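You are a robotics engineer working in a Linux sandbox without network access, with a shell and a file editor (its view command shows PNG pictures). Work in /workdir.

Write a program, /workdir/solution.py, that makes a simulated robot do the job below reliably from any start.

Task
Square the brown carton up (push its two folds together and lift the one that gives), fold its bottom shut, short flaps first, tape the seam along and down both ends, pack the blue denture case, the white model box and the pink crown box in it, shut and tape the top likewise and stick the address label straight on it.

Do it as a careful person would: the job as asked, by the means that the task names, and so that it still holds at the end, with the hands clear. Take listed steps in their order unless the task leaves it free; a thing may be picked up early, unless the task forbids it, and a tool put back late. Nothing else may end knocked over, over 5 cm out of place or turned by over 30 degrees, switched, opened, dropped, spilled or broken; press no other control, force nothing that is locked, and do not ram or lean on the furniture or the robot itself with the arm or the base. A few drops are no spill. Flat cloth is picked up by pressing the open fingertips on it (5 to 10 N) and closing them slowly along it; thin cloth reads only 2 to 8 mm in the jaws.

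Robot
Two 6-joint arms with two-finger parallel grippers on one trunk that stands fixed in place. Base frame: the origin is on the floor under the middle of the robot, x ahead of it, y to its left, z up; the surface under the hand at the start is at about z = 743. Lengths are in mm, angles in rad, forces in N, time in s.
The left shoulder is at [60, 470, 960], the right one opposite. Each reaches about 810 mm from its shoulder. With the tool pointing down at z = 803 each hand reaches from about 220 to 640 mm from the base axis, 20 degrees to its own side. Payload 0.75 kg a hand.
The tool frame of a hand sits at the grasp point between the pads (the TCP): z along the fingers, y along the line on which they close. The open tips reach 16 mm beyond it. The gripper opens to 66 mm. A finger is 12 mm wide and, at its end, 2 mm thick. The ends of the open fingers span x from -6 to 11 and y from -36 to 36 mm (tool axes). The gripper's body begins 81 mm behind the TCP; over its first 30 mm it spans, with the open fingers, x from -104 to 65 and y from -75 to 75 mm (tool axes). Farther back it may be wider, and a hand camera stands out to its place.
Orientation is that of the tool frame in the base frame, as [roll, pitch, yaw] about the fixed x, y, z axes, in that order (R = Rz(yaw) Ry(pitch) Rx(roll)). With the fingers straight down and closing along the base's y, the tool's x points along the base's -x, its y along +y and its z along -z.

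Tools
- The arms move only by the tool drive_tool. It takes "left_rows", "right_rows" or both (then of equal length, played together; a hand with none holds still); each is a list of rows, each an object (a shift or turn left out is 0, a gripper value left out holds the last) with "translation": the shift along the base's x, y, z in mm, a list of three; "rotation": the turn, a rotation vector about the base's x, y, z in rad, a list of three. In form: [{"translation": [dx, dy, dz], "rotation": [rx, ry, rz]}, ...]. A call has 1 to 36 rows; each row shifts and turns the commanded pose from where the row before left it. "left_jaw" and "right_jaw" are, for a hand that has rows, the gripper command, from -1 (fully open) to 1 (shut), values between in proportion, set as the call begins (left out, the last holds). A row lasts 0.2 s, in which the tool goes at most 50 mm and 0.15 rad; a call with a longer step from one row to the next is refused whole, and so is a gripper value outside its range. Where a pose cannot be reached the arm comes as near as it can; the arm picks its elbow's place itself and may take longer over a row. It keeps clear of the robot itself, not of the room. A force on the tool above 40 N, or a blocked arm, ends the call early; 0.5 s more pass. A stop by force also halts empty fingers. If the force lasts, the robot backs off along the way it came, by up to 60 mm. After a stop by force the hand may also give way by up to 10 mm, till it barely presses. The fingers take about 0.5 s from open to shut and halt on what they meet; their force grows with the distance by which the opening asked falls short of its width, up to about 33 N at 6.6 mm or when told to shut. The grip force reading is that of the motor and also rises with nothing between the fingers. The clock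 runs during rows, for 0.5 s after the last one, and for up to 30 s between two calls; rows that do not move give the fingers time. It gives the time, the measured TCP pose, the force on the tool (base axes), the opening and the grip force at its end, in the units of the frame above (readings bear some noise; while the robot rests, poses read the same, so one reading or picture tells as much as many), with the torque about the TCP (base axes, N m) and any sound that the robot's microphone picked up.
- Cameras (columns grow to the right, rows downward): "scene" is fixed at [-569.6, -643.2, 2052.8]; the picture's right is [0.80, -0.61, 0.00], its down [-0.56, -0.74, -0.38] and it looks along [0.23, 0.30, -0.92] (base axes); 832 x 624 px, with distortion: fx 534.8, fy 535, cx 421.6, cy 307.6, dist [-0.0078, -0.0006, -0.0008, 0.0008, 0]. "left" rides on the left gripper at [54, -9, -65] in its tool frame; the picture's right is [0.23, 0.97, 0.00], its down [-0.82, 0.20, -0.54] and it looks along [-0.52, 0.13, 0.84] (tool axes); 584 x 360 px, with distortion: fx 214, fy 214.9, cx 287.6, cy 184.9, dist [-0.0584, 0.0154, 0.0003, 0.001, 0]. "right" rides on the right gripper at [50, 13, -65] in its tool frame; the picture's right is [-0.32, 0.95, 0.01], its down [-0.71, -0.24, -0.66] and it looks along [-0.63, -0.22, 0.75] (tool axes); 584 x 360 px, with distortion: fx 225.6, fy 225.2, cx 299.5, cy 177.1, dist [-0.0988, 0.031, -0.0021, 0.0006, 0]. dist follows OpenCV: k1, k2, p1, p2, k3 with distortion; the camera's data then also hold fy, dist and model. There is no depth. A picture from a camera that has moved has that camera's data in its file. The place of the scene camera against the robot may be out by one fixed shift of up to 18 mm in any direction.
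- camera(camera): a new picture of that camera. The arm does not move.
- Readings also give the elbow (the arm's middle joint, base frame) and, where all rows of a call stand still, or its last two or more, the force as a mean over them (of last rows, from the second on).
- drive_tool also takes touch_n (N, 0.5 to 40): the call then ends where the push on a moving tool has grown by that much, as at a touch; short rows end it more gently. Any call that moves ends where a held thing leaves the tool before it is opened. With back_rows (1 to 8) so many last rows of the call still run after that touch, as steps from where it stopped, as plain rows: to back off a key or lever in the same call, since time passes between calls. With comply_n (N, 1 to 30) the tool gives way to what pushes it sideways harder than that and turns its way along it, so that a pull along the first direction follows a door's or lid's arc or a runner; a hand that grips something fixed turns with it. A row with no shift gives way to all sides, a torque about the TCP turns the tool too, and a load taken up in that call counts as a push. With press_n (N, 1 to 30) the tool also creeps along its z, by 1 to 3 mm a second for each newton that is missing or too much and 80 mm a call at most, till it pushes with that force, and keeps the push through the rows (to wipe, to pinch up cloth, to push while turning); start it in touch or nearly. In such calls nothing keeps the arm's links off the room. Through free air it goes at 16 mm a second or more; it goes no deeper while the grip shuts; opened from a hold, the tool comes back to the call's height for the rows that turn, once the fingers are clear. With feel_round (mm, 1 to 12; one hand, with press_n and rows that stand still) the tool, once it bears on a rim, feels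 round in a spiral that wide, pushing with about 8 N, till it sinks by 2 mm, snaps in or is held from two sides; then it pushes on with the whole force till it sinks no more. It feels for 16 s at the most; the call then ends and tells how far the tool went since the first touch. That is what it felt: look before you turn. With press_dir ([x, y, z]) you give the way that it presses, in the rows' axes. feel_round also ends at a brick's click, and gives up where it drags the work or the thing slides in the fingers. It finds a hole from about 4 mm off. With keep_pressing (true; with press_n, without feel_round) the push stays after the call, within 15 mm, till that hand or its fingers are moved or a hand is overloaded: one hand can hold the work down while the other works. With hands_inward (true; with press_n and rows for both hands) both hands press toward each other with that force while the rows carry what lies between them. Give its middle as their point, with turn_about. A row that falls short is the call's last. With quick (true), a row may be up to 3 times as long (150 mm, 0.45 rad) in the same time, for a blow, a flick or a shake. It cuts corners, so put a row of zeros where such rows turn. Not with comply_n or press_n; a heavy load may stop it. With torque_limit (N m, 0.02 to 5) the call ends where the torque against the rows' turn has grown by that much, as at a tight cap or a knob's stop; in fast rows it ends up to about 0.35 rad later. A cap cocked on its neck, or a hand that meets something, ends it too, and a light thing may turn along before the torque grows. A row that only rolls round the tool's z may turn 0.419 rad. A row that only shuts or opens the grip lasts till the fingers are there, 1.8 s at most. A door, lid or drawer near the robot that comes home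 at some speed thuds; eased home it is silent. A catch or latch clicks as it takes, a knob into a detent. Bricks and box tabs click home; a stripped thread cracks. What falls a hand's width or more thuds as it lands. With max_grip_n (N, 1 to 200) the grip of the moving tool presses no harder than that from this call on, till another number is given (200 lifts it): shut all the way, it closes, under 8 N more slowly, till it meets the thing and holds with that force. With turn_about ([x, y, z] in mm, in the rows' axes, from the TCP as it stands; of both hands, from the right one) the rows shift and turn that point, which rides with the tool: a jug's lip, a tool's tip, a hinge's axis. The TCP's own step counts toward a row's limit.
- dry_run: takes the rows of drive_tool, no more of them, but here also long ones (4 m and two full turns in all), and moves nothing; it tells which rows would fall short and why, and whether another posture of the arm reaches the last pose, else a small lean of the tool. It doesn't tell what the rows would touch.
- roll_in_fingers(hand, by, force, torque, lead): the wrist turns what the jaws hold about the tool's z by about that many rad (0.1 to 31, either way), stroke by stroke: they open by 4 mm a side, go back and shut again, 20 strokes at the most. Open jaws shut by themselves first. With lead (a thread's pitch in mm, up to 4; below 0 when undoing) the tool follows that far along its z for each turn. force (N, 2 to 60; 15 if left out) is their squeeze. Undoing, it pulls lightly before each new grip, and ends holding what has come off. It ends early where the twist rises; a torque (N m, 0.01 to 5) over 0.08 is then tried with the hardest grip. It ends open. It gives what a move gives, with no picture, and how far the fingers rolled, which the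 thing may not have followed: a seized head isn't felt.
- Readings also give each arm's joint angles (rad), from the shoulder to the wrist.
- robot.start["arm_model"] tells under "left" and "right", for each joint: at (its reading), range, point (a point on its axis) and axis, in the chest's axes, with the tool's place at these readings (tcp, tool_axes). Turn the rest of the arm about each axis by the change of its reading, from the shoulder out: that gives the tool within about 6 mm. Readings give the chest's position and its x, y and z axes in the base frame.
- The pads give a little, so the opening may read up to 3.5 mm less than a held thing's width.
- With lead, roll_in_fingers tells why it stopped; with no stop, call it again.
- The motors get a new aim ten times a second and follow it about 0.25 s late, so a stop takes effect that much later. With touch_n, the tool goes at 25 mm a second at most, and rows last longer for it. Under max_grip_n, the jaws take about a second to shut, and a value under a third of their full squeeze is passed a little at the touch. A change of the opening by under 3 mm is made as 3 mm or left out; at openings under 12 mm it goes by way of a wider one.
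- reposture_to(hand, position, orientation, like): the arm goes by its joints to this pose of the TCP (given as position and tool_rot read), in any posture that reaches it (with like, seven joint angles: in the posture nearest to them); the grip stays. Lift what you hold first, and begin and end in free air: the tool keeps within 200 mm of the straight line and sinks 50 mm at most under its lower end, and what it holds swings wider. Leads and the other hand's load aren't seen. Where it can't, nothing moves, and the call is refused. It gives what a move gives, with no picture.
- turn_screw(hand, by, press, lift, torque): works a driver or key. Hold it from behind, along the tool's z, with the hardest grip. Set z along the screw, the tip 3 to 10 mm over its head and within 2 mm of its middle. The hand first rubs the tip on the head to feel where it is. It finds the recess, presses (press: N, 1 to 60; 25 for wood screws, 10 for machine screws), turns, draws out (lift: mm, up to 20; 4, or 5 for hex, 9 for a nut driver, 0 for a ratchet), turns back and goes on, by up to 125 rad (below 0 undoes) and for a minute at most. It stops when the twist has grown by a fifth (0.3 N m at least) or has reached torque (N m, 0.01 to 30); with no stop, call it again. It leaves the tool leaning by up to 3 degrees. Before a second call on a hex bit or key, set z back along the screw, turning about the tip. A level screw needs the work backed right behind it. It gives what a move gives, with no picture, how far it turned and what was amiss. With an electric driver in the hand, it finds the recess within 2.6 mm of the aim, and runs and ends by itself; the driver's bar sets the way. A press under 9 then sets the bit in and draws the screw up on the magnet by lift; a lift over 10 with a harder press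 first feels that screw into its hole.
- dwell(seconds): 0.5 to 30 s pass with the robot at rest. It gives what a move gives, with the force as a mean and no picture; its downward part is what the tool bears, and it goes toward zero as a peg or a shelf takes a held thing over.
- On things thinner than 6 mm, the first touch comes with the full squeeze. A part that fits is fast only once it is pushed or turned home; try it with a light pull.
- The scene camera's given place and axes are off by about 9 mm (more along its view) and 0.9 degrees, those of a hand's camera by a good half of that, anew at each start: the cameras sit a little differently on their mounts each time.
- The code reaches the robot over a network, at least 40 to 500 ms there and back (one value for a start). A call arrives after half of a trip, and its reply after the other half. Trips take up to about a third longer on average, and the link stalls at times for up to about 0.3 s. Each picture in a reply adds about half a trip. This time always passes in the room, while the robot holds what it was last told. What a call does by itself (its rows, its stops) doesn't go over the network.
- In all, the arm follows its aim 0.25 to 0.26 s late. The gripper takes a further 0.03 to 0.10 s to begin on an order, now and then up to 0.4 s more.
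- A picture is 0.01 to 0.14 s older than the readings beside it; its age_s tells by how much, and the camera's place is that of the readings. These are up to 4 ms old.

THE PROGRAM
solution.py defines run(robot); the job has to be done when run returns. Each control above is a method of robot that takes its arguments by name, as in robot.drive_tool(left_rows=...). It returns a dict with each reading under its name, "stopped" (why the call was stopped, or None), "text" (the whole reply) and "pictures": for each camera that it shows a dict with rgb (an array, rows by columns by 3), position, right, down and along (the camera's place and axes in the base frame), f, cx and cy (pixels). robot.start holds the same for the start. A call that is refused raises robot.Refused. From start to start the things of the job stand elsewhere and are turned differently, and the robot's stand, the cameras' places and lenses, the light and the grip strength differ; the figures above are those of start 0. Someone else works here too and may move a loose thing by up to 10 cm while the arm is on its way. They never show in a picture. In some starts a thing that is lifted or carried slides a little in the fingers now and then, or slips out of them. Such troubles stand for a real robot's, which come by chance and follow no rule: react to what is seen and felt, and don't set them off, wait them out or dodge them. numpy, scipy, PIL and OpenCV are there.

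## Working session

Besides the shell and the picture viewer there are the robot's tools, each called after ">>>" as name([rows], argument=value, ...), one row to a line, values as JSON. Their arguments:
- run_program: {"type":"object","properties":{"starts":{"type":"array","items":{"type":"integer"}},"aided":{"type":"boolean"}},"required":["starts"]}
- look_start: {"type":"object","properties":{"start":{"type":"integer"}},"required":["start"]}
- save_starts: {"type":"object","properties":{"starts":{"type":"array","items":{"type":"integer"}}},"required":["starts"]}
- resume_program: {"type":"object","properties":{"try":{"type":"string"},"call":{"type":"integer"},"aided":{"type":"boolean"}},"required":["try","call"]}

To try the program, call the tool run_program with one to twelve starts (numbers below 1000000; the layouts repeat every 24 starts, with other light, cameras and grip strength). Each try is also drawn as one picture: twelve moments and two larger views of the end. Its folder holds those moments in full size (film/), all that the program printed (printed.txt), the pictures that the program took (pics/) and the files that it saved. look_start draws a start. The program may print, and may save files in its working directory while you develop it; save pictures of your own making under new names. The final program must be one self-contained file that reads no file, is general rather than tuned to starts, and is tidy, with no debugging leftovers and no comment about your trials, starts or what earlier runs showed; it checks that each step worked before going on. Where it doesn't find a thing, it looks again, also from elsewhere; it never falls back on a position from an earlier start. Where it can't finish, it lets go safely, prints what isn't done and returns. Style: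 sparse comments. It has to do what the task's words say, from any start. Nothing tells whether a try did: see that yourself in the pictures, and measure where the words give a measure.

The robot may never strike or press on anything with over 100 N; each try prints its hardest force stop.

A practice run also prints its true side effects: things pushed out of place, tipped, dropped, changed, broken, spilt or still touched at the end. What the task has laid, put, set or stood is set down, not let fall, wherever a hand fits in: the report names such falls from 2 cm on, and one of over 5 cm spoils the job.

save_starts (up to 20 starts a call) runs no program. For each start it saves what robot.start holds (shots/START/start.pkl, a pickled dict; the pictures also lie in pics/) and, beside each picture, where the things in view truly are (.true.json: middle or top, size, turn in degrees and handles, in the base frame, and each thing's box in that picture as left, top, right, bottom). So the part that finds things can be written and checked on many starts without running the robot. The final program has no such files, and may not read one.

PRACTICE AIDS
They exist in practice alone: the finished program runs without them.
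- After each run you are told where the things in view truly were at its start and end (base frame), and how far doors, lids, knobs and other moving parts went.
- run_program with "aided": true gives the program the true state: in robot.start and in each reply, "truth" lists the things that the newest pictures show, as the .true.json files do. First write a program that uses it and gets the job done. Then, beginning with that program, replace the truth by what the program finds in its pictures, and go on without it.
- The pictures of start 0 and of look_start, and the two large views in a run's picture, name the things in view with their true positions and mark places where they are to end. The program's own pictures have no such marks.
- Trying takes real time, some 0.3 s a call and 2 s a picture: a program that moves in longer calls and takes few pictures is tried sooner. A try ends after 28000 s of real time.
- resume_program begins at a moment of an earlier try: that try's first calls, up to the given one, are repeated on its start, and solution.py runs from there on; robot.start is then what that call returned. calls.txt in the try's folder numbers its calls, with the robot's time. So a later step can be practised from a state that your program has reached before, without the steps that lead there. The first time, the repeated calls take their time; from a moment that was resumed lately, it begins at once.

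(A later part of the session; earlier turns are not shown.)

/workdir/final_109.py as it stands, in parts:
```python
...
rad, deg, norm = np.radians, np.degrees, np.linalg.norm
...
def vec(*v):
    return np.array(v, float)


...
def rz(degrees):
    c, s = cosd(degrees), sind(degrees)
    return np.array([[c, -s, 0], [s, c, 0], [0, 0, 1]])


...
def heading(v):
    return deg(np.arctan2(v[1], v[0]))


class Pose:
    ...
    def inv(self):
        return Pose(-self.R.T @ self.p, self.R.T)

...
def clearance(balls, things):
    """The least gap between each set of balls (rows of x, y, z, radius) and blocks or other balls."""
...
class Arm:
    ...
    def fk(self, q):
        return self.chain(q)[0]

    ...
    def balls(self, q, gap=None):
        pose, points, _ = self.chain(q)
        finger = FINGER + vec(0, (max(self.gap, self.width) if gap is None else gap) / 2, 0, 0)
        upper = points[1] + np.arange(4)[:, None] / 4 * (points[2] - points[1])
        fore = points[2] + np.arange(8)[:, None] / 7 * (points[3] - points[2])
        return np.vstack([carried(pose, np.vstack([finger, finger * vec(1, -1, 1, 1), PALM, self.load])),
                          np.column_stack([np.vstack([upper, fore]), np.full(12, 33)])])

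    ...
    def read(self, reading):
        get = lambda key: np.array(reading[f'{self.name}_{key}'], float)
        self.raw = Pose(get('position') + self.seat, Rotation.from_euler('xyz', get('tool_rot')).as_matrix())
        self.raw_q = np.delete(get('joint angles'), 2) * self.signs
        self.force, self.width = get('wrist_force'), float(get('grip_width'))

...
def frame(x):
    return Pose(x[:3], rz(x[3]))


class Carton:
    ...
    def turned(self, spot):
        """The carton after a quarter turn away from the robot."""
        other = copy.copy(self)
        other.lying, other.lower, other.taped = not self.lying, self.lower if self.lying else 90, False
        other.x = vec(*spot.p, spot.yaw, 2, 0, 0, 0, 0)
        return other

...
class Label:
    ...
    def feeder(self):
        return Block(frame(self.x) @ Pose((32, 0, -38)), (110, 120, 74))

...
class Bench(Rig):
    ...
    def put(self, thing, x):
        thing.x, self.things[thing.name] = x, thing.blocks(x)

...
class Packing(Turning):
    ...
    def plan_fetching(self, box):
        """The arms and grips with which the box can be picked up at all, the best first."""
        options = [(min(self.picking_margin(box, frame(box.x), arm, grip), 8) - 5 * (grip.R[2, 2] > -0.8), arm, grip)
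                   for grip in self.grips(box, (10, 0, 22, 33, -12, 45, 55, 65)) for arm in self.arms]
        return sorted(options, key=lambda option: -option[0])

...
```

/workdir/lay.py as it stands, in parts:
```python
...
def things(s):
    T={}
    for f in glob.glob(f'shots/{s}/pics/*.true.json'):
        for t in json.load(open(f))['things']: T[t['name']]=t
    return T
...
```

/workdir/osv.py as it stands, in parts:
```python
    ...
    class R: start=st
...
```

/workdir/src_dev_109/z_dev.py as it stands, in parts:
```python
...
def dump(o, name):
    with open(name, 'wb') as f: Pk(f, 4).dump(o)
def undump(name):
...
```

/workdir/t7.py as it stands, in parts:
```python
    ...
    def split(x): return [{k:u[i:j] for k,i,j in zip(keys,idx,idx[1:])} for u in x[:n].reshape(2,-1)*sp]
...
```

```bash
cd /workdir && cat src/e_things.py; grep -n -E "^(15[0-9]|16[0-9]|17[0-9]|18[0-9]|19[0-2]) " runs/110_start284/calls.txt | cut -d: -f2 | tr '\n' ';'; echo; wc -l runs/110_start293/calls.txt;  grep -n -E "^(68[0-9]|69[0-9]|70[0-2]) " runs/110_start293/calls.txt | cut -d: -f2 | tr '\n' ';'; cat runs/110_start293/pics/690_left.json
```

```text
# ---------------------------------------------------------------- the things

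BENCH, FEEDER = 743, 75
LENGTH, WIDTH, HEIGHT, FLAP, BOARD = 200, 140, 91, 71, 4
SIDES = LEFT, RIGHT, NEAR, FAR = range(4)


def frame(x):
    return Pose(x[:3], rz(x[3]))


class Carton:
    """Its x holds the point of the table under its middle, its yaw, its skew and the angles of the four flaps
    that are up or, while it lies, toward the robot. Its length runs from the left arm to the right one."""
    name = 'carton'

    def __init__(self):
        self.x, self.lying, self.lower, self.taped = None, True, 0, False

    def middle(self, x):
        if self.lying:
            return frame(x) @ Pose(UP * (WIDTH / 2 * cosd(x[4]) + BOARD), rx(90))
        return frame(x).raised(HEIGHT / 2 + (BOARD / 2 if self.lower else FLAP))

    @property
    def rim(self):
        return self.middle(self.x).raised(HEIGHT / 2)

    @property
    def flaps(self):
        return self.x[5:]

    def blocks(self, x):
        across, pose, blocks = rz(-x[4]) @ EY * WIDTH / 2, self.middle(x), []
        for side, wall in enumerate((Pose(-EX * LENGTH / 2, rz(180 - x[4])), Pose(EX * LENGTH / 2, rz(-x[4])),
                                     Pose(-across, rz(-90)), Pose(across, rz(90)))):
            wall = pose @ wall @ Pose(EX * BOARD / 2)
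            length, top = (WIDTH, HEIGHT / 2 - 3.5) if side < NEAR else (LENGTH, HEIGHT / 2)
            blocks.append(Block(wall, (BOARD, length, 2 * top)))
            for end, angle in ((1, x[5 + side]), (-1, self.lower)):
                hinge = wall @ Pose(UP * end * top, ry(-end * angle))
                blocks.append(Block(hinge.ahead(end * FLAP / 2), (BOARD, length - 6, FLAP)))
        return blocks

    def turned(self, spot):
        """The carton after a quarter turn away from the robot."""
        other = copy.copy(self)
        other.lying, other.lower, other.taped = not self.lying, self.lower if self.lying else 90, False
        other.x = vec(*spot.p, spot.yaw, 2, 0, 0, 0, 0)
        return other

    def find(self, views, area, floor):
        if self.x is None:
            return self.find_flat(views, area, floor)
        outline = Outline(self.blocks, self.x, views, step=12)
        found = (self.find_flat(views, area, floor) if self.x[4] > 85
                 else self.fit(outline, outline.sweep(self.x, 44, range(-15, 16, 3))))
        if found[1] > 0.48:
            return found
        guesses = [x for skew in ((0,) if self.lower or self.taped else range(0, 81 if self.lying else 41, 10))
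                   for x in outline.sweep(changed(self.x, 4, skew), 140, range(-48, 49, 6))]
        return max(found, self.fit(outline, sorted(guesses, key=outline.score)[-5:]), key=lambda f: f[1])

    def fit(self, outline, guesses, again=True):
        fixed, found = self.lying or self.taped, []
        for x in guesses:
            lean = vec(*rz(x[3])[:, 0] * -self.lying * WIDTH / 2 * sind(1) * cosd(x[4]), 0, 1, 0, 0, 0, 0)
            x = max((x + k * lean for k in range(-12, 13, 2) if not (k and (self.lower or self.taped))), key=outline.score)
            for side in () if fixed else SIDES:
                angles = [a for a in range(-12, 91, 3) if side >= NEAR or abs(a - self.flaps[side]) < 36]
                x = outline.scan(x, 5 + side, angles)
            found.append(outline.refine(x, (8, 8, 0.3, 4, 4) + (0 if fixed else 6,) * 4))
        rating = lambda f: outline.score(f[0]) * f[1]
        best = max(found, key=rating)
        if again and best[1] < 0.75:
            return max(best, self.fit(outline, [changed(best[0], [3, 4], best[0][3:5] + d) for d in (-3, 3)], False), key=rating)
        return best

    def find_flat(self, views, area, floor):
        creases = [((-170, y), (170, y)) for y in (-115, -44, 44, 115)]
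        folds = [((x, -115), (x, 115)) for x in (-170, 170)] + [((x, 45 * s), (x, 115 * s)) for x in (-34, -26) for s in (-1, 1)]
        found = []
        for z in (-2, 8, 18) if self.x is None else (9,):
            points = grid(*area, 4, floor + z)
            tones, seen = zip(*(view.pick(view.tone, points) for view in views))
            seen = ndimage.binary_erosion(seen, np.ones((1, 3, 3)))[..., None]
            u, v = ((g * seen).sum(0) / (seen.sum(0) + 0.1 * len(views)) for g in np.gradient(tones, axis=(2, 1)))
            slope = [(a * b).sum(-1).astype(np.float32) for a, b in ((u, u), (u, v), (v, v))]
            found.append(match(points, [(folds, lambda yaw: ridges(slope, yaw, 0.02)),
                                        (creases, lambda yaw: ridges(slope, yaw + 90, 0.02))], range(-170, 10, 2)))
        pose, _ = max(found, key=lambda f: f[1])
        x = vec(*pose.raised(-10).p, pose.yaw, 88, 0, 0, 0, 0)
        x, share = Outline(self.blocks, x, views, step=16).refine(x, (9, 9, 9 if self.x is None else 0.3, 3))
        return x, 1.25 * share


class Box:
    """One of the things to pack. Its x holds the middle of its bottom, its yaw and its size."""

    def __init__(self, name, size, radius, colour, patch_colour, patch):
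        self.name, self.size, self.radius = name, vec(*size), radius
        self.colour, self.patch_colour, self.patch = colour, patch_colour, patch
        self.x, self.tumbled, self.upright, self.decoy = None, False, True, None

    def blocks(self, x):
        length, width, y = self.patch * x[[4, 5, 5]] * self.upright
        body = frame(x).raised(x[6] / 2), x[4:7]
        return [Rounded(*body, self.radius) if self.radius else Block(*body),
                Block(frame(x) @ Pose((0, y, x[6])), (length, width, 0))]

    def find(self, views, area, floor):
        found = []
        for order in ([0, 1, 2], [0, 1, 2], [0, 2, 1], [1, 2, 0])[:4 if self.tumbled else 1]:
            self.upright = not found
            found.append((*self.find_lying(views, area, floor, self.size[order]), self.upright))
        x, score, self.upright = max(found, key=lambda f: f[1])
        return x, score

    def find_lying(self, views, area, floor, size):
        points, (length, width, y) = grid(*area, 2.5, floor + size[2]), self.patch * size[[0, 1, 1]] * self.upright
        body = vote(views, points, self.colour) * (self.upright or self.decoy.distance(points) > 0)
        parts = [(oblong(0.82 * size[0], 0.72 * size[1] - y, -y / 2), body), (oblong(*size[:2] + 20), 1 - body)]
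        if self.upright:
            parts.append((oblong(0.8 * length, 0.6 * width, y), vote(views, points, self.patch_colour)))
        pose, score = match(points, parts, range(0, 360 if y else 180, 6))
        x = vec(*pose.p[:2], floor, pose.yaw, *size)
        outline = Outline(self.blocks, x, nearest(views, pose.p), step=5)
        x, share = outline.refine(outline.sweep(x, 4, range(-12, 13, 4))[0], (5, 5, 0.3, 6, 3, 2, 2), (2, 1.5, 1, 0.8, 0.8))
        return x, min(score if self.upright else score ** 3, share)


class Label:
    """The label on its feeder; its x axis leads from the free end to the feeder."""
    name = 'address label'
    x = None

    @staticmethod
    def blocks(x):
        return [Block(frame(x), (114, 76, 0)), Block(frame(x) @ Pose(-3 * EX), (20, 62, 0))]

    @property
    def feeder(self):
        return Block(frame(self.x) @ Pose((32, 0, -38)), (110, 120, 74))

    def find(self, views, area, floor):
        points = grid(*area, 3, floor + FEEDER)
        white = vote(views, points, 'white')
        pose, score = match(points, [(oblong(12, 54), vote(views, points, 'red')), (oblong(104, 68), white),
                                     (oblong(134, 96), 1 - white)], range(-90, 90, 4))
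        x = vec(*pose.p, pose.yaw)
        x, share = Outline(self.blocks, x, nearest(views, pose.p)).refine(x, (5, 5, 3, 4))
        return x, min(score, share)


class Gun:
    """The tape gun. Its origin is the middle of the roller; its x axis leads from the handle to it and z out of the hub.
    Its x holds the middle of the roll and the yaw, roll and pitch."""
    name = 'tape gun'
    hub, handle = vec(-106, 60, 1), vec(-236, 36, 0)
    parts = (Drum(Pose(hub), (110, 110, 50)), Drum(Pose(hub), (76, 76, 50.2)), Drum(Pose(), (23, 23, 52)),
             Block(Pose((-233, 36, 0)), (126, 21, 29)), Wedge(Pose((-88, 36.5, -27.5)), (190, 81, 2)))
    rests = (29, 0, 0), (26, 180, 0), (55, -90, -21), (58, 90, -7)  # height, roll and pitch: flat or on edge
    x, tumbled = None, False

    def pose(self, x):
        return frame(x) @ Pose(R=ry(x[5]) @ rx(x[4])) @ Pose(-self.hub)

    def level(self, x):
        """The pose of a gun that lies flat, hub up, with its handle in the same place."""
        return Pose(self.pose(x) @ self.handle, rz(x[3])) @ Pose(-self.handle)

    def blocks(self, x):
        return [self.pose(x) @ part for part in self.parts]

    def find(self, views, area, floor):
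        points, found = grid(np.add(area[0], -130), np.add(area[1], 130), 4, floor + 54), []
        red, handle = vote(views, points, 'red'), vote(views, points - 18 * UP, 'red')
        for height, roll, pitch in self.rests[:4 if self.tumbled else 1]:
            bare, brown = slice(9, 11) if roll else slice(12), vote(views, points + 46 * UP * bool(pitch), 'brown')
            marks = [(oblong(40, 24), brown)] if pitch else [(circle(28)[bare], red), (circle(47)[bare], brown)]
            marks += [(circle(66), 1 - red), ([[(x, -24 * cosd(roll)) for x in (-180, -80)]], handle)]
            for yaws in np.split(np.arange(0, 360, 4), 3 if self.tumbled else 1):
                pose, score = match(points, marks, yaws)
                found.append(self.fit(views, vec(*pose.p[:2], floor + height, pose.yaw, roll, pitch), score, 24 if pitch else 8))
        x, _, score = max(found, key=lambda f: f[1])
        if self.tumbled:  # it may lean on something
            found += [self.fit(views, x + (0, 0, abs(roll) / 2 + abs(pitch), 0, roll, pitch), score, 12)
                      for roll in range(-22, 23, 11) for pitch in (-7, 0, 7)]
        return max(found, key=lambda f: f[1])[:2]

    def fit(self, views, x, score, reach):
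        outline = Outline(self.blocks, x, nearest(views, x[:3]))
        x, share = outline.refine(outline.sweep(x, reach, range(-12, 13, 2))[0], (5, 5, 2, 4) + (4, 4) * self.tumbled)
        if self.tumbled:
            share = min(share - 0.06, outline.score(x) / 100)
        return x, min(score, share), score


class HeldGun(Gun):
    """Its x holds how far the gun has slipped in the fingers, and its swing, pry and twist between them."""
    bulk = vec((0, 0, 14, 15), (0, 0, -14, 15), (-35, 18, 0, 30), (-180, 36, 0, 18),
               *[(30 * cosd(a) - 107, 30 * sind(a) + 60, 0, 29) for a in range(0, 360, 60)])
    x = vec(-3, 1, 0, 133, 0, 0)

    def __init__(self, arm):
        self.arm = arm

    @staticmethod
    def grip(x):
        return Pose(x[:3] + Gun.handle, rx(x[5]) @ rz(-x[4]) @ pointing(x[3])).ahead(-13)

    def find(self, views):
        hand = self.arm.pose
        shape = lambda x: [pose @ part for pose in [hand @ self.grip(x).inv()] for part in self.parts]
        outline = Outline(shape, self.x, views)
        x, pries = changed(self.x, [1, 5], (1, 0)), np.arange(-8, 11, 1.5)
        x = outline.best(x, [changed(x, [3, 4], (swing, pry)) for swing in np.arange(95, 165, 1.5) for pry in pries])
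        x = outline.best(x, [changed(x, [0, 4], (x[0] + slip, pry)) for slip in range(-30, 25, 6) for pry in pries])
        x = outline.best(x, [changed(x, [0, 2, 3], (x[0] + slip, sunk, x[3] - (sunk - x[2]) / 2.4 + swing))
                             for slip in (-6, 0, 6) for sunk in range(-12, 29, 4) for swing in np.arange(-3, 4, 1.5)])
        return outline.refine(x, (6, 2, 4, 3, 3, 3))


def nearest(views, point, count=8):
    return sorted((v for v in views if v.pick(v.clear, point[None])[1][0]), key=lambda v: norm(v.pose.p - point))[:count]


150 299.9 s drive_tool;151 301.8 s drive_tool;152 305.0 s drive_tool;153 305.9 s reposture_to;154 309.9 s drive_tool;155 310.9 s reposture_to;156 312.2 s dwell;157 312.5 s camera;158 312.9 s camera;159 318.2 s drive_tool;160 322.0 s drive_tool;161 323.2 s drive_tool;162 324.5 s drive_tool;163 326.1 s drive_tool;164 328.7 s drive_tool;165 330.1 s drive_tool;166 331.6 s drive_tool;167 335.0 s drive_tool;168 338.6 s drive_tool;169 339.9 s dwell;170 340.1 s camera;171 340.5 s camera;172 345.2 s drive_tool;173 349.6 s drive_tool;174 350.8 s drive_tool;175 351.8 s drive_tool;176 352.8 s drive_tool;177 353.7 s drive_tool;178 356.1 s drive_tool;179 357.3 s drive_tool;180 358.2 s drive_tool;181 359.2 s drive_tool;182 360.3 s drive_tool;183 362.1 s drive_tool;184 363.6 s drive_tool;185 365.4 s drive_tool;186 367.2 s drive_tool;187 368.8 s drive_tool;188 370.5 s drive_tool;189 372.1 s drive_tool;190 373.9 s drive_tool;191 375.2 s drive_tool;192 376.8 s drive_tool;
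1021 runs/110_start293/calls.txt
680 1236.4 s reposture_to;681 1239.6 s drive_tool;682 1240.7 s dwell;683 1240.7 s camera;684 1243.2 s drive_tool;685 1244.3 s dwell;686 1244.3 s camera;687 1247.3 s drive_tool;688 1251.1 s drive_tool;689 1252.2 s dwell;690 1252.2 s camera;691 1252.4 s camera;692 1260.7 s drive_tool;693 1266.4 s drive_tool;694 1267.6 s drive_tool;695 1268.7 s dwell;696 1268.8 s camera;697 1269.9 s drive_tool;698 1270.7 s drive_tool;699 1271.5 s drive_tool;700 1272.6 s dwell;701 1272.6 s camera;702 1274.6 s drive_tool;{"position": [545.2, 169.7, 826.9], "right": [0.7673, 0.6323, -0.1075], "down": [0.2816, -0.1814, 0.9422], "along": [0.5763, -0.7532, -0.3172], "f": 195.0, "cx": 291.5, "cy": 176.1, "fy": 194.9, "dist": [-0.0892, 0.0374, -0.0, 0.0001, 0], "model": "radial", "age_s": 0.027}
```

```bash
cd /workdir && cat > p2c.py <<'E'
# p2c.py RUN_startS from to : calls between two picture numbers
import sys,glob
d='runs/'+sys.argv[1]
P=sorted(int(f.split('/')[-1].split('_')[0]) for f in glob.glob(d+'/pics/*.png'))[3:]
C=[l.split() for l in open(d+'/calls.txt')]
cams=[int(c[0]) for c in C if c[3]=='camera']; m=dict(zip(P,cams))
for i in range(m[int(sys.argv[2])]-1,m[int(sys.argv[3])]): print(C[i][0],C[i][3],'%.1f'%(float(C[i][1])-float(C[i-1][1])),end='; ')
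print()
E
python3 p2c.py 110_start293 684 700; python3 p2c.py 110_start284 168 191
```

```text
628 camera 0.1; 629 drive_tool 1.3; 630 drive_tool 0.8; 631 drive_tool 0.7; 632 drive_tool 0.8; 633 dwell 1.1; 634 camera 0.1; 635 drive_tool 1.2; 636 drive_tool 1.8; 637 drive_tool 1.8; 638 drive_tool 3.8; 639 reposture_to 0.8; 640 drive_tool 3.6; 641 reposture_to 0.8; 642 dwell 1.1; 643 camera 0.1; 644 camera 0.1; 
137 camera 0.4; 138 drive_tool 4.4; 139 drive_tool 4.1; 140 drive_tool 1.2; 141 drive_tool 1.0; 142 drive_tool 1.0; 143 drive_tool 1.0; 144 drive_tool 2.3; 145 drive_tool 1.3; 146 drive_tool 1.0; 147 drive_tool 0.9; 148 drive_tool 1.0; 149 drive_tool 2.0; 150 drive_tool 1.8; 151 drive_tool 1.9; 152 drive_tool 3.2; 153 reposture_to 0.9; 154 drive_tool 4.0; 155 reposture_to 1.0; 156 dwell 1.3; 157 camera 0.3; 
```

```bash
cd /workdir && cat > solution.py <<'E'
import pickle
def run(robot):
    s = robot.start
    print(s['text'][:900])
    o = robot.camera(camera='scene')
    pickle.dump({k: v for k, v in s.items() if k != 'pictures'}, open('s.pkl', 'wb'))
    for t in o.get('truth') or []:
        if 'label' in t['name'] or 'pink' in t['name'] or 'feeder' in t['name']: print(t)
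E
cat osv.py; (export OMP_NUM_THREADS=1; nohup python3 osv.py 110 293 284 > /tmp/osv.log 2>&1 &)
```

```text
"""offline survey from a run's pictures: osv.py RUN start... -> data/j{start}.pkl"""
exec(open('/workdir/t1.py').read())
import json,glob
def load(f):
    p=json.load(open(f[:-3]+'json')); p={k:np.array(v) if isinstance(v,list) else v for k,v in p.items()}; p['rgb']=cv2.imread(f)[...,::-1].copy(); return p
def cam(p): return Pose(p['position'],Rotation.from_matrix(np.column_stack([p[k] for k in('right','down','along')])).as_matrix())
def arrive(a,q): a.goal_q=q+a.offset; a.raw_q=q; a.raw=a.fk(q); a.width=66
trace=lambda *a:0
def offline(run,s):
    d=f'runs/{run}_start{s}/pics'; st=pickle.load(open('shots/0/start.pkl','rb')); files={}; mount={}
    for n,side in(('left',1),('right',-1)):
        files[n]=sorted(glob.glob(f'{d}/*_{n}.png'))
        M=[Pose((x,y*side,z),pointing(t,b*side,r*side)).inv()@cam(load(f)) for (x,y,z,t,b,r),f in zip(SURVEY,files[n][1:])]
        mount[n]=Pose(np.median([m.p for m in M],0),Rotation.from_matrix([m.R for m in M]).mean().as_matrix())
        st['pictures'][n]=p=load(files[n].pop(0)); T=cam(p)@mount[n].inv(); st[n+'_position']=T.p; st[n+'_tool_rot']=Rotation.from_matrix(T.R).as_euler('xyz')
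    class R: start=st
    job=Job(R)
    for a in job.arms: arrive(a,a.ik(a.raw,a.raw_q))
    def reach(self,ways,gap=None):
        for a,w in ways.items(): arrive(a,a.plan(w)[1][0]-a.offset)
    def view(a,f):
        p=load(f); arrive(a,a.ik((cam(p)@mount[a.name].inv()).shifted(a.seat),a.raw_q)); return View(job,a,p)
    r0,p0=Rig.reach,Bench.pictures
    Rig.reach=reach; Bench.pictures=lambda s,*arms:[view(a,files[a.name].pop(0)) for a in arms]
    job.survey(); Rig.reach,Bench.pictures=r0,p0; job.robot=None; job.mounts=mount
    return job
if __name__=='__main__' and sys.argv[0].endswith('osv.py'):
    for s in sys.argv[2:]:
        try: job=offline(sys.argv[1],s); dump(job,f'data/j{s}.pkl'); print(s,job.carton.x[:4].round(),[b.x[:2].round().tolist() for b in job.boxes+[job.gun]],deg(job.right.offset).round(1),flush=True)
        except Exception as e: print(s,'ERR',e)
```

>>> resume_program(try="110_start293", call=635, aided=true)

```text
start 293: the program ran to its end; ended at 1161 s after 1 calls; force stops 1, the hardest at 48 N; side effects: wj label is still touched; picture: runs/111_start293/film.png
truly, at the start (base frame, mm): brown carton middle [443.0, -34.0, 748.0], turned -87.0 degrees; blue denture case middle [515.0, 136.0, 766.0], turned -106.0 degrees; brown carton inside top [403.0, -36.0, 819.0], turned -87.0 degrees; white model box middle [395.0, 172.0, 771.0], turned -88.0 degrees; pink crown box middle [593.0, 104.0, 759.0], turned -155.0 degrees; address label middle [688.0, 146.0, 821.0], turned -74.0 degrees; new pink lower denture middle [555.0, 370.0, 756.0], turned -56.0 degrees; brass thumb nut middle [630.0, 479.0, 860.0], turned -104.0 degrees; brown carton left bottom flap middle [364.0, -8.0, 754.0], turned to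 0.0 degrees (shut 90.0, open 0.0); brown carton front bottom flap middle [362.0, -38.0, 748.0], turned to 0.0 degrees (shut 90.0, open 0.0); blue upper cast middle [590.0, 540.0, 838.0], turned -104.0 degrees; brown carton back bottom flap middle [368.0, -178.0, 757.0], turned to 0.0 degrees (shut 90.0, open 0.0); articulator top plate middle [610.0, 534.0, 856.0], turned -104.0 degrees; pink upper denture middle [585.0, 541.0, 812.0], turned -104.0 degrees; brown carton left wall middle [441.0, -4.0, 754.0], turned to 2.0 degrees (shut 90.0, open 0.0); cracked brown lower denture middle [585.0, 541.0, 794.0], turned -104.0 degrees
truly, at the end (base frame, mm): brown carton middle [511.0, -107.0, 793.0], turned -82.0 degrees; blue denture case middle [453.0, -74.0, 774.0], turned 4.0 degrees; brown carton inside top [440.0, -117.0, 754.0], turned -82.0 degrees; white model box middle [462.0, -156.0, 778.0], turned 7.0 degrees; pink crown box middle [593.0, 104.0, 759.0], turned -155.0 degrees; address label middle [688.0, 146.0, 821.0], turned -74.0 degrees; label feeder middle [713.0, 153.0, 783.0], turned -74.0 degrees; brown carton left wall middle [425.0, -16.0, 793.0], turned to 89.8 degrees (shut 90.0, open 0.0); brown carton left top flap middle [425.0, -16.0, 871.0], turned to 0.0 degrees (shut 90.0, open 0.0); brown carton front top flap middle [511.0, -107.0, 875.0], turned to 0.4 degrees (shut 90.0, open 0.0); new pink lower denture middle [555.0, 370.0, 756.0], turned -56.0 degrees; white felt cone middle [403.0, -551.0, 770.0], turned 63.0 degrees; brown carton back wall middle [369.0, -127.0, 793.0], turned to 90.2 degrees (shut 90.0, open 0.0); brown carton back top flap middle [370.0, -127.0, 875.0], turned to 1.3 degrees (shut 90.0, open 0.0); blue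 felt cone middle [457.0, -442.0, 762.0], turned 84.0 degrees; grey felt cone middle [470.0, -561.0, 766.0], turned 51.0 degrees
truly, parts that move: brown carton left bottom flap turns from 90 (shut) to 0 (open) degrees: 0 at the start, 0 to 115.6 on the way, 89.9 at the end; brown carton front bottom flap turns from 90 (shut) to 0 (open) degrees: 0 at the start, 0 to 90.3 on the way, 90.2 at the end; brown carton back bottom flap turns from 90 (shut) to 0 (open) degrees: 0 at the start, 0 to 90.4 on the way, 90.2 at the end; brown carton left wall turns from 90 (shut) to 0 (open) degrees: 2 at the start, 2 to 135 on the way, 89.8 at the end; brown carton left top flap turns from 90 (shut) to 0 (open) degrees: 0 at the start, 0 to 0 on the way, 0 at the end; brown carton right bottom flap turns from 90 (shut) to 0 (open) degrees: -0 at the start, -0 to 104.6 on the way, 89.9 at the end; brown carton back wall turns from 90 (shut) to 0 (open) degrees: 178 at the start, 45 to 178 on the way, 90.2 at the end; brown carton right wall turns from 90 (shut) to 0 (open) degrees: 2 at the start, 2 to 135 on the way, 89.8 at the end
time_s: 1160.7
left_position: [584.9, 106.0, 797.8]
left_tool_rot: [-3.117, 0.555, 2.012]
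left_wrist_force: [-3.2, 1.3, 6.2]
left_moment: [0.31, -0.72, 1.09]
left_grip_width: 64.0
left_grip_force: 0.1
left_joint angles: [0.504, 0.944, 0.0, 1.038, 0.49, 0.77, -0.922]
left_elbow: [303.2, 336.1, 1088.0]
right_position: [302.6, -479.7, 1056.4]
right_tool_rot: [-3.14, 0.009, 3.124]
right_wrist_force: [1.3, 0.0, 0.3]
right_moment: [0.03, -0.04, 0.04]
right_grip_width: 65.9
right_grip_force: 0.1
right_joint angles: [-0.038, -0.391, 0.0, 1.974, -0.002, 1.548, -0.023]
right_elbow: [1.1, -468.0, 1260.1]
left joints allow a turn about the tool's z of: [2.094, -4.014]
chest position: [-0.4, 0.1, 960.2]
chest axes: [[1.0, -0.0001, 0.0005], [0.0001, 1.0, -0.0001], [-0.0005, 0.0001, 1.0]]
stops so far: 1, the hardest at 48 N
stopped in row 3 (left hand): the force on the tool passed its limit at 48 N (
{'name': 'pink crown box', 'centre': [593.0, 104.0, 759.0], 'size': [48.0, 39.0, 27.0], 'yaw': -155.0, 'tilt': 0, 'foot_top_z': [746.0, 773.0]}
{'name': 'address label', 'centre': [688.0, 146.0, 821.0], 'size': [76.0, 114.0, 0.0], 'yaw': -74.0, 'tilt': 0, 'foot_top_z': [820.0, 822.0]}
{'name': 'label feeder', 'centre': [713.0, 153.0, 783.0], 'size': [120.0, 118.0, 75.0], 'yaw': -74.0, 'tilt': 0, 'foot_top_z': [746.0, 821.0]}
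{'name': 'new pink lower denture', 'centre': [555.0, 370.0, 756.0], 'size': [62.0, 51.0, 19.0], 'yaw': -56.0, 'tilt': 0, 'foot_top_z': [746.0, 765.0]}
```

```bash
cd /workdir && export OMP_NUM_THREADS=1 && cp final_109.py solution.py; cat /tmp/osv.log; cat t1.py; cat > t31.py <<'E'
exec(open('/workdir/osv.py').read().split("if __name__")[0])
job=undump('data/j293.pkl'); a=job.left
print('label',job.label.x,'floor',job.floor,[b.x for b in job.boxes]); print('mount',job.mounts['left'].p,job.mounts['right'].p, 'offset',deg(a.offset),a.seat)
q=np.delete(vec(0.504, 0.944, 0.0, 1.038, 0.49, 0.77, -0.922),2)*a.signs+a.offset
print('pose',a.fk(q).p)
B=a.balls(q,64)
for n in ('feeder','address label'):
    c=clearance(B[:,None],job.things[n]); i=np.argsort(c)[:3]; print(n,[(int(k),round(c[k],1),(a.fk(q).inv()@B[k,:3]).round()) for k in i])
H=a.fk(q).inv()
print('feeder corners in tool',(H@job.label.feeder.corners).round()); print('label corners',(H@job.things['address label'][0].corners).round()[::2])
box=job.boxes[2]
for b in job.boxes[:2]: del job.things[b.name]
job.carton=job.carton.turned(Pose((440,-117,job.floor),rz(-82))); job.carton.lower=90; job.put(job.carton,job.carton.x)
for m,arm,g in job.plan_fetching(box)[:8]: print(round(m,1),arm.name,round(deg(np.arccos(-g.R[2,2]))),round(heading((frame(box.x)@g).R[:,0]*-1)))
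E
python3 t31.py; cat src/l_label.py | head -60
```

```text
293 [ 446. -106.  748.  -87.] [[517.0, 133.0], [396.0, 170.0], [595.0, 101.0], [597.0, -324.0]] [-0.3 -0.5 -0.   0.1  0.8 -1.3]
284 [ 439. -180.  741.  -76.] [[395.0, 194.0], [301.0, 17.0], [412.0, 39.0], [569.0, -414.0]] [ 0.7  0.4 -0.2 -1.2  0.   0.5]
exec(open('env.py').read())
def draw(v,O,x,col=(255,0,0),k=2):
    im=cv2.resize(v.rgb,None,fx=k,fy=k,interpolation=cv2.INTER_CUBIC)
    for w,_,_,px,_ in O.seen(x):
        if w is v:
            for p in px: cv2.circle(im,tuple(np.rint((p+.5)*k-.5).astype(int).tolist()),1,col,-1)
    return im
def crop(v,O,x,k=3,r=40):
    c=np.clip(v.project(np.mean([b.pose.p for b in O.shape(x)],0))[0],r,np.array(v.size)-r).astype(int); return draw(v,O,x,k=k)[(c[1]-r)*k:(c[1]+r)*k,(c[0]-r)*k:(c[0]+r)*k]
def plan_view(job,polys=(),k=.36):
    im=cv2.resize(np.where(job.space>0,200,90).astype(np.uint8).T[::-1,::-1].copy(),None,fx=5*k,fy=5*k,interpolation=0); im=np.dstack([im]*3).copy()
    P=lambda p:np.rint((vec(AREA[1][1],AREA[1][0])-np.array(p)[...,1::-1])*k).astype(np.int32)
    for n,ts in job.things.items():
        for t in ts:
            if n in('table','stand'): continue
            if isinstance(t,Block): cv2.polylines(im,[cv2.convexHull(P(t.corners))],True,(120,60,0) if n=='carton' else (0,0,255))
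            else: [cv2.circle(im,tuple(p.tolist()),1,(255,0,255)) for p in P(t)]
    for p,c in polys: cv2.polylines(im,[P(p)],True,c)
    return im
def why(a,poses):
    poses=filled(poses)
    for q in a.ik(poses[0]):
        t=[q]
        for p in poses[1:]: t.append(a.ik(p,t[-1]))
        r=[a.room(q) for q in t]; i=int(np.argmin(r)); print('  ',a.name,'room %.2f at %d/%d'%(r[i],i,len(t)),deg(t[i]).round(),'first',deg(t[0]).round()[3:],'last',deg(t[-1]).round()[3:],'jump %.2f'%abs(np.diff(t,axis=0)).max(initial=0))
label [687.9 142.1 825.   16. ] floor 748.4721311856902 [array([517. , 133.3, 749.7,  73.5,  80.8,  55.3,  40.3]), array([395.6, 170.3, 748.8, -88.4,  82.7,  57.1,  48.7]), array([595. , 101. , 749. ,  24.2,  47.5,  39.3,  26.8])]
mount [ 46.7 -10.7 -64.7] [ 50.7  11.9 -65. ] offset [ 0.3 -0.5  0.3 -1.6 -0.6  2.1] [0.  0.8 1.4]
pose [587.5 106.  805.7]
feeder [(4, np.float64(31.5), array([  6.,  43., -35.])), (3, np.float64(32.1), array([-12.,  43., -35.])), (2, np.float64(33.7), array([ -1.,  39., -15.]))]
address label [(4, np.float64(-1.3), array([  6.,  43., -35.])), (2, np.float64(1.4), array([ -1.,  39., -15.])), (3, np.float64(4.9), array([-12.,  43., -35.]))]
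feeder corners in tool [[-23.  76.  81.]
 [-64.  75.  19.]
 [ 76.  92.  16.]
 [ 36.  92. -46.]
 [-37. 185.  88.]
 [-77. 184.  26.]
 [ 63. 201.  23.]
 [ 22. 201. -39.]]
label corners [[-42.  45.   4.]
 [ 21.  55. -37.]
 [-56. 157.  12.]
 [  7. 168. -30.]]
-7.2 left 33 -66
-11.1 left 22 -66
-11.6 left 65 -66
-11.8 left 55 -66
-16.2 left 45 -66
-105.9 left 45 24
-108.1 left 55 24
-109.3 left 33 24

# ---------------------------------------------------------------- labelling

def label_grip(base, x, z, pitch, roll):
    return base @ tip_at((x, 0, z), pointing(90 - pitch, 0, roll))


def laying_way(place, roll):
    """The hand that lowers the label about its far end."""
    arc = [label_grip(place, 57 - 100 * cosd(a), 100 * sind(a) + 2, 22, roll) for a in (36, 25, 12, 3)]
    return [arc[0].raised(50), arc[0].raised(15)] + arc


def dab_pose(place, x, z=0):
    return place @ tip_at((x, 0, z + 2), inward(1, 25), 8)


class Labelling(Bench):
    def label_place(self, rim):
        return rim @ Pose(22 * EY)

    def peeling_way(self, pitch, roll):
        stops = ((-40, 80), (-25, 20), (-15, 0), (14, 0), (16, 15), (22, 40), (35, 75), (35, 130))
        return [label_grip(frame(self.label.x), x - 57, z, pitch, roll) for x, z in stops]

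    def plan_label(self, rim):
        """The pitch and roll of the hand that takes the label from the feeder to the shut carton, and their margin."""
        place, shut = self.label_place(rim), Block(rim.raised(-HEIGHT / 2), (LENGTH + 8, WIDTH + 8, HEIGHT))
        around = self.around(self.label.name, 'feeder', 'carton') + [shut]
        return choose(itertools.product((35, 42, 28, 48), (90, -90)), lambda how: min(
            self.left.plan(self.peeling_way(*how), around, 26)[0], self.margin({self.left: laying_way(place, how[1])}, 'carton', gap=0)))

    def take_label(self, pitch, roll):
        left = self.left
        self.reach({left: self.peeling_way(pitch, roll)}, OPEN)
        self.move({left: self.peeling_way(pitch, roll)[1]})
        self.confirm(self.label, left)
        way = self.peeling_way(pitch, roll)
        self.move({left: way[2]}, gaps={left: 26}, hold=2)
        self.settle(left)
        self.move({left: way[3]}, 6)
        self.settle(left)
        self.jaws({left: 0}, 4, max_grip_n=200)
        del self.things[self.label.name]
        left.load = vec(*[(x, -roll / 90 * z / 5, z, 22) for x in (-20, 20) for z in (30, 65, 100)])
        self.move({left: way[4:]}, 6, hold=1)

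    def straightened(self, place):
        """The place at which to aim so that the label, as it is seen to sit in the fingers, comes to lie straight."""
        shape = lambda x: [frame(x) @ Pose(R=ry(x[4]) @ rz(x[5])) @ block for block in Label.blocks(vec(43, 0, 0, 0))]
        x, views = vec(*self.left.pose @ (2.5, 0, 16), place.yaw, 35, 0), []
        for attempt in range(3):
            views += self.look(place @ (0, 0, 40), [self.right], 250, attempt)
            outline = Outline(shape, x, views, step=5)
            options = [x + vec(*place.R @ (0.8 * out, side, -0.6 * out), 0, pitch, turn) for out in (-6, 0, 6) for side in (-6, 0, 6)
                       for pitch in range(-12, 13, 4) for turn in range(-24, 25, 3)]
            seen, share = outline.refine(outline.best(x, options), (5, 5, 5, 0, 5, 5))
            trace('held label', (seen - x).round(), round(share, 2))
            if attempt and share > SURE:
                return place.shifted((x[:3] - seen[:3]) * (1, 1, 0)) @ Pose(-43 * EX, rz(-seen[5])) @ Pose(43 * EX)
```

View /workdir/runs/111_start293/film.png

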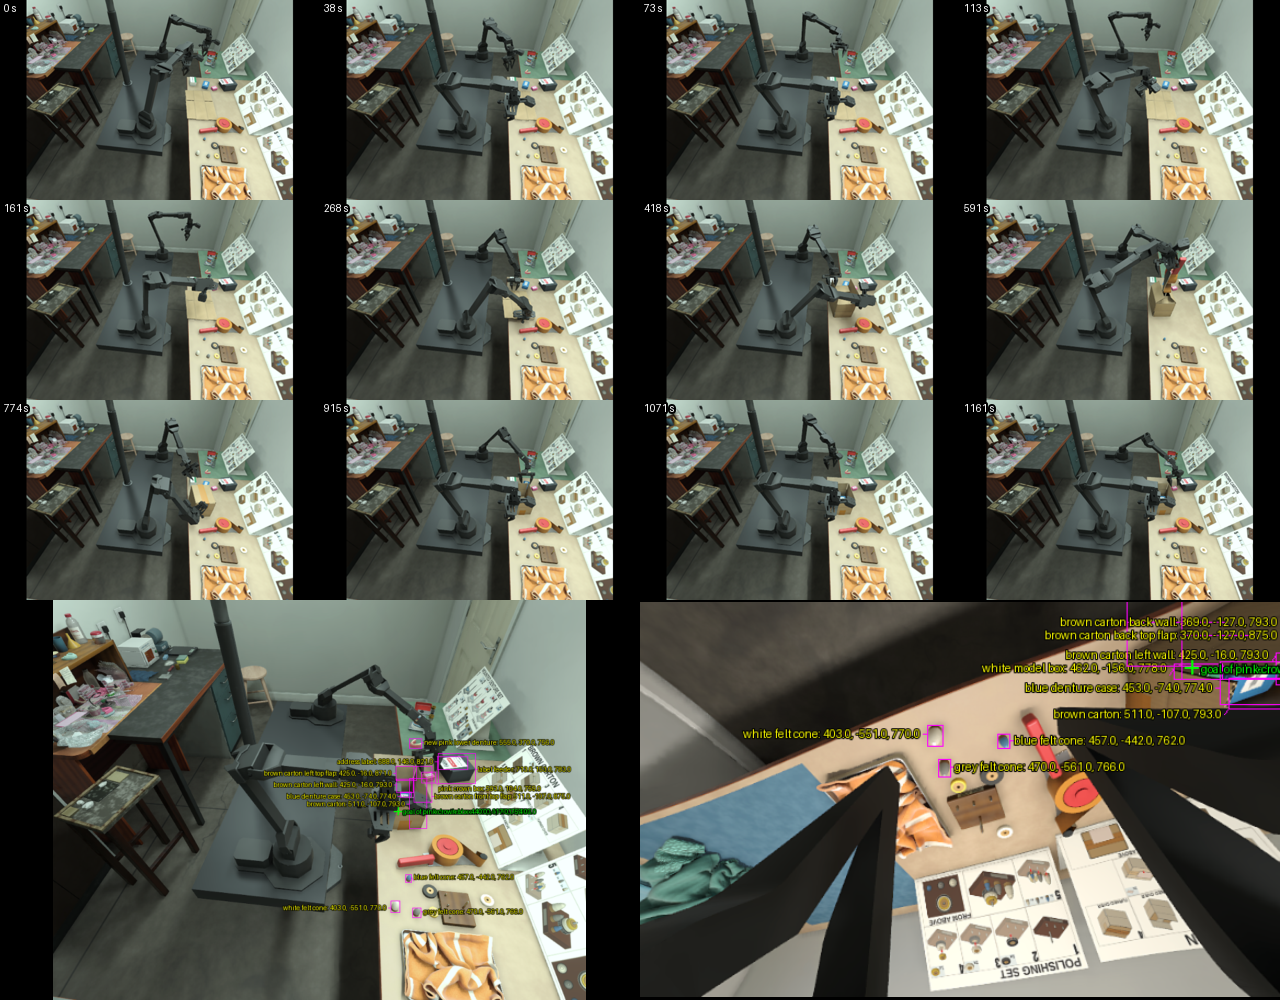

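```bash
cd /workdir && export OMP_NUM_THREADS=1 && nproc && ls data | tr '\n' ' '; cat env.py; sed -n 1,200p src/a_geom.py | grep -n -A8 -E "^def (pointing|tip_at|filled|clearance)"; cat dry.py; cat mc.py
```

```text
1
j0.pkl j1.pkl j10.pkl j100.pkl j101.pkl j102.pkl j103.pkl j104.pkl j105.pkl j106.pkl j107.pkl j108.pkl j109.pkl j11.pkl j110.pkl j111.pkl j12.pkl j13.pkl j14.pkl j15.pkl j16.pkl j17.pkl j18.pkl j19.pkl j2.pkl j20.pkl j21.pkl j212.pkl j213.pkl j214.pkl j215.pkl j216.pkl j217.pkl j218.pkl j219.pkl j22.pkl j220.pkl j221.pkl j222.pkl j223.pkl j224.pkl j225.pkl j226.pkl j227.pkl j228.pkl j229.pkl j23.pkl j230.pkl j231.pkl j232.pkl j233.pkl j234.pkl j235.pkl j284.pkl j293.pkl j3.pkl j4.pkl j5.pkl j6.pkl j7.pkl j8.pkl j9.pkl s0.pkl s1.pkl s10.pkl s11.pkl s14.pkl s17.pkl s2.pkl s20.pkl s3.pkl s4.pkl s5.pkl s6.pkl s7.pkl s8.pkl s9.pkl import glob as _g
for _f in sorted(_g.glob('/workdir/src/[a-z]_*.py')): exec(compile(open(_f).read(),_f,'exec'))
def sheet(ims,cols,scale=1,out='/workdir/v/a.png'):
    ims=[cv2.resize(i,None,fx=scale,fy=scale,interpolation=cv2.INTER_AREA if scale<1 else cv2.INTER_CUBIC) for i in ims]
    h=max(i.shape[0] for i in ims)+2; w=max(i.shape[1] for i in ims)+2
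    M=np.zeros((h*((len(ims)-1)//cols+1),w*cols,3),np.uint8)
    for k,i in enumerate(ims): M[k//cols*h:k//cols*h+i.shape[0],k%cols*w:k%cols*w+i.shape[1]]=i
    cv2.imwrite(out,M[...,::-1])
188:def clearance(balls, things):
189-    """The least gap between each set of balls (rows of x, y, z, radius) and blocks or other balls."""
190-    balls = np.asarray(balls)
191-    flat = balls.reshape(-1, 4)
192-    gaps = [t.distance(flat[:, :3]) if isinstance(t, Block) else (cdist(flat[:, :3], t[:, :3]) - t[:, 3]).min(1, initial=999)
193-            for t in things]
194-    return (np.min(gaps, axis=0) - flat[:, 3]).reshape(balls.shape[:-1]).min(-1)
195-
196-
"""kinematic dry run from data/jN.pkl (or a run state): dry.py 'steps' N|path ..."""
exec(open('/workdir/t1.py').read())
def where(): return [f'{f.name}:{f.lineno}' for f in traceback.extract_stack() if f.filename[-12:-3].strip('/') and '/src/' in f.filename and 'b_arm' not in f.filename and 'z_dev' not in f.filename][-2:]
class Fake:
    class Refused(Exception): pass
    rows=calls=pics=0
def arrive(a,q): a.goal_q=q; a.raw_q=q-a.offset; a.raw=a.fk(a.raw_q); a.width=a.gap
def play(self,tracks,pushes=None,gaps=None,hold=0,**o):
    n=max([len(t) for t in tracks.values()]+[0]); at=lambda a,i:(tracks.get(a) or [a.goal_q])[min(i,len(tracks.get(a) or [0])-1)]; Fake.rows+=n+hold+2.5; Fake.calls+=1
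    for a,v in (gaps or {}).items(): a.gap=a.width=v
    cl=[clearance(self.left.balls(at(self.left,i)),[self.right.balls(at(self.right,i))]) for i in range(0,n,2)]
    if cl and min(cl)<4: print('    arms %.0f'%min(cl),where())
    for a,t in tracks.items():
        if not t: continue
        r=[a.room(q) for q in t]; i=int(np.argmin(r)); j=abs(np.diff([a.goal_q]+t,axis=0)).max(); w=min(abs(q[4]) for q in t)
        if r[i]<.02 or j>.65 or w<.12 and not o.get('hop'): print('   ',a.name,'room %.2f jump %.2f wrist %.2f'%(r[i],j,w),deg(t[i]).round(),where())
        B=[a.balls(q) for q in t[::-2]]
        for name,th in self.things.items():
            if name not in('carton',) and th and (c:=clearance(B,th).min())<-9 and '-c' in sys.argv: print('   ',a.name,name,round(c),where())
        arrive(a,t[-1])
    return True
Rig.play=play; Rig.hop=lambda s,a,q:play(s,{a:between(a.goal_q,q)},hop=1)
def pictures(s,*arms): Fake.pics+=len(arms); return [None]*len(arms)
Bench.pictures=pictures
for c in (Carton,Box,Gun,Label): c.find=lambda s,*a:(s.x,1)
if os.path.exists('/workdir/dry_more.py'): exec(open('/workdir/dry_more.py').read())
if '-v' not in sys.argv: trace=lambda *a:a[0] in('turn to','label','trouble','gun room')+('pack',)*('-p' in sys.argv) and print('  ',*a)
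for s in sys.argv[2:]:
    if s[0]=='-': continue
    job=undump(f'data/j{s}.pkl') if s.isdigit() else undump(f'runs/{s}.pkl')[0]; job.robot=Fake; t=time.process_time(); Fake.rows=Fake.calls=Fake.pics=0
    for a in job.arms: arrive(a,a.goal_q)
    try:
        for step in sys.argv[1].split(): eval('job.'+step+'()'*('(' not in step))
    except Failed as e: print('   FAILED',step,e,[f.name+':%d'%f.lineno for f in traceback.extract_tb(e.__traceback__)[2:]])
    print(s,'sim %.0fs calls %d pics %d cpu %.1f'%(Fake.rows*.2,Fake.calls,Fake.pics,time.process_time()-t))
"""Monte Carlo dry run with landing noise: mc.py seed state... [-x]"""
import sys,io,contextlib as cl_
argv=sys.argv[:]; sys.argv=[argv[0],'']+[a for a in argv if a[0]=='-']
exec(open('/workdir/dry.py').read())
def jolt(s,mean,sd):
    d=vec(*mean)+np.clip(G.standard_t(4,3),-4,4)*sd; s.put(s.carton,changed(s.carton.x,[0,1,3],s.carton.x[[0,1,3]]+d))
def after(c,name,mean,sd):
    f=getattr(c,name)
    def g(s,*a): r=f(s,*a); jolt(s,mean,sd); return r
    setattr(c,name,g)
after(Squaring,'square',(0,0,0),(5,6,2)); after(Turning,'turn_over',(1,0,0),(2,1.5,1)); after(Folding,'fold_flaps',(-2,-8,-6),(3,6,2)); after(Taping,'tape',(0,-2,0),(1,3,1)); after(Packing,'pack',(0,0,0),(2,1,1))
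def scatter(s,b,near):
    """the box lands somewhere else: within 100 mm of its place (other worker) or on the way to the carton (slip)"""
    for _ in range(500):
        p=b.x[:3]+(G.uniform(0,1)*(s.carton.x[:3]-b.x[:3])+G.normal(size=3)*35 if near else rz(G.uniform(0,360))[0]*G.uniform(30,100))*(1,1,0); x=vec(*p,b.x[3]+G.uniform(-40,40),*b.x[4:]); o=frame(x)@rim_points(*b.x[4:6]/2)
        if s.table_room(o).min()>0 and s.elbow_room(o,b.name).min()>8 and (abs(frame(s.carton.x).inv()@p)[:2]>(104,74)).any(): print('   scatter',b.name,x[:4].round()); return s.put(b,x)
STEPS=open('ALL').read().split()[1:]+['finish']
for seed in argv[1].split(','):
  for s in argv[2:]:
    if s[0]=='-': continue
    G=np.random.default_rng([int(seed),int(s)]); job=undump(f'data/j{s}.pkl'); job.robot=Fake; job.map_clutter(job.things["clutter"][0][:,:3]); t=time.process_time(); Fake.rows=0; out=io.StringIO()
    for a in job.arms:
        if int(seed): a.offset=G.normal(size=6)*rad(vec(.6,.3,.3,2.2,1.2,1.8))
        arrive(a,a.goal_q)
    with cl_.redirect_stdout(sys.stdout if '-x' in argv else out):
        try:
            for step in STEPS:
                print('==',step,job.carton.x[[0,1,3]].round())
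                if '-x' in argv: job.robot=None; dump((job,0,0),f'runs/mc_{step}.pkl'); job.robot=Fake
                if step=='pack' and int(seed)%2==0: scatter(job,job.boxes[G.integers(3)],G.random()<.6)
                getattr(job,step)()
        except Failed as e: print('FAILED',e)
    msg=[]
    for l in out.getvalue().split('\n'):
        if l.startswith('=='): at=l.split()[1]
        elif any(k in l for k in('FAILED','Setback','CL ','arms ','NOWAY')):
            l=at+':'+' '.join(l.replace('Setback: the','').replace('np.','').split())[:70]
            if l not in msg: msg.append(l)
    print(seed,s,'%.0fs cpu %.0f sl %d'%(Fake.rows*.2,time.process_time()-t,out.getvalue().count('to slide')),*['| '+m for m in msg],flush=True)
```

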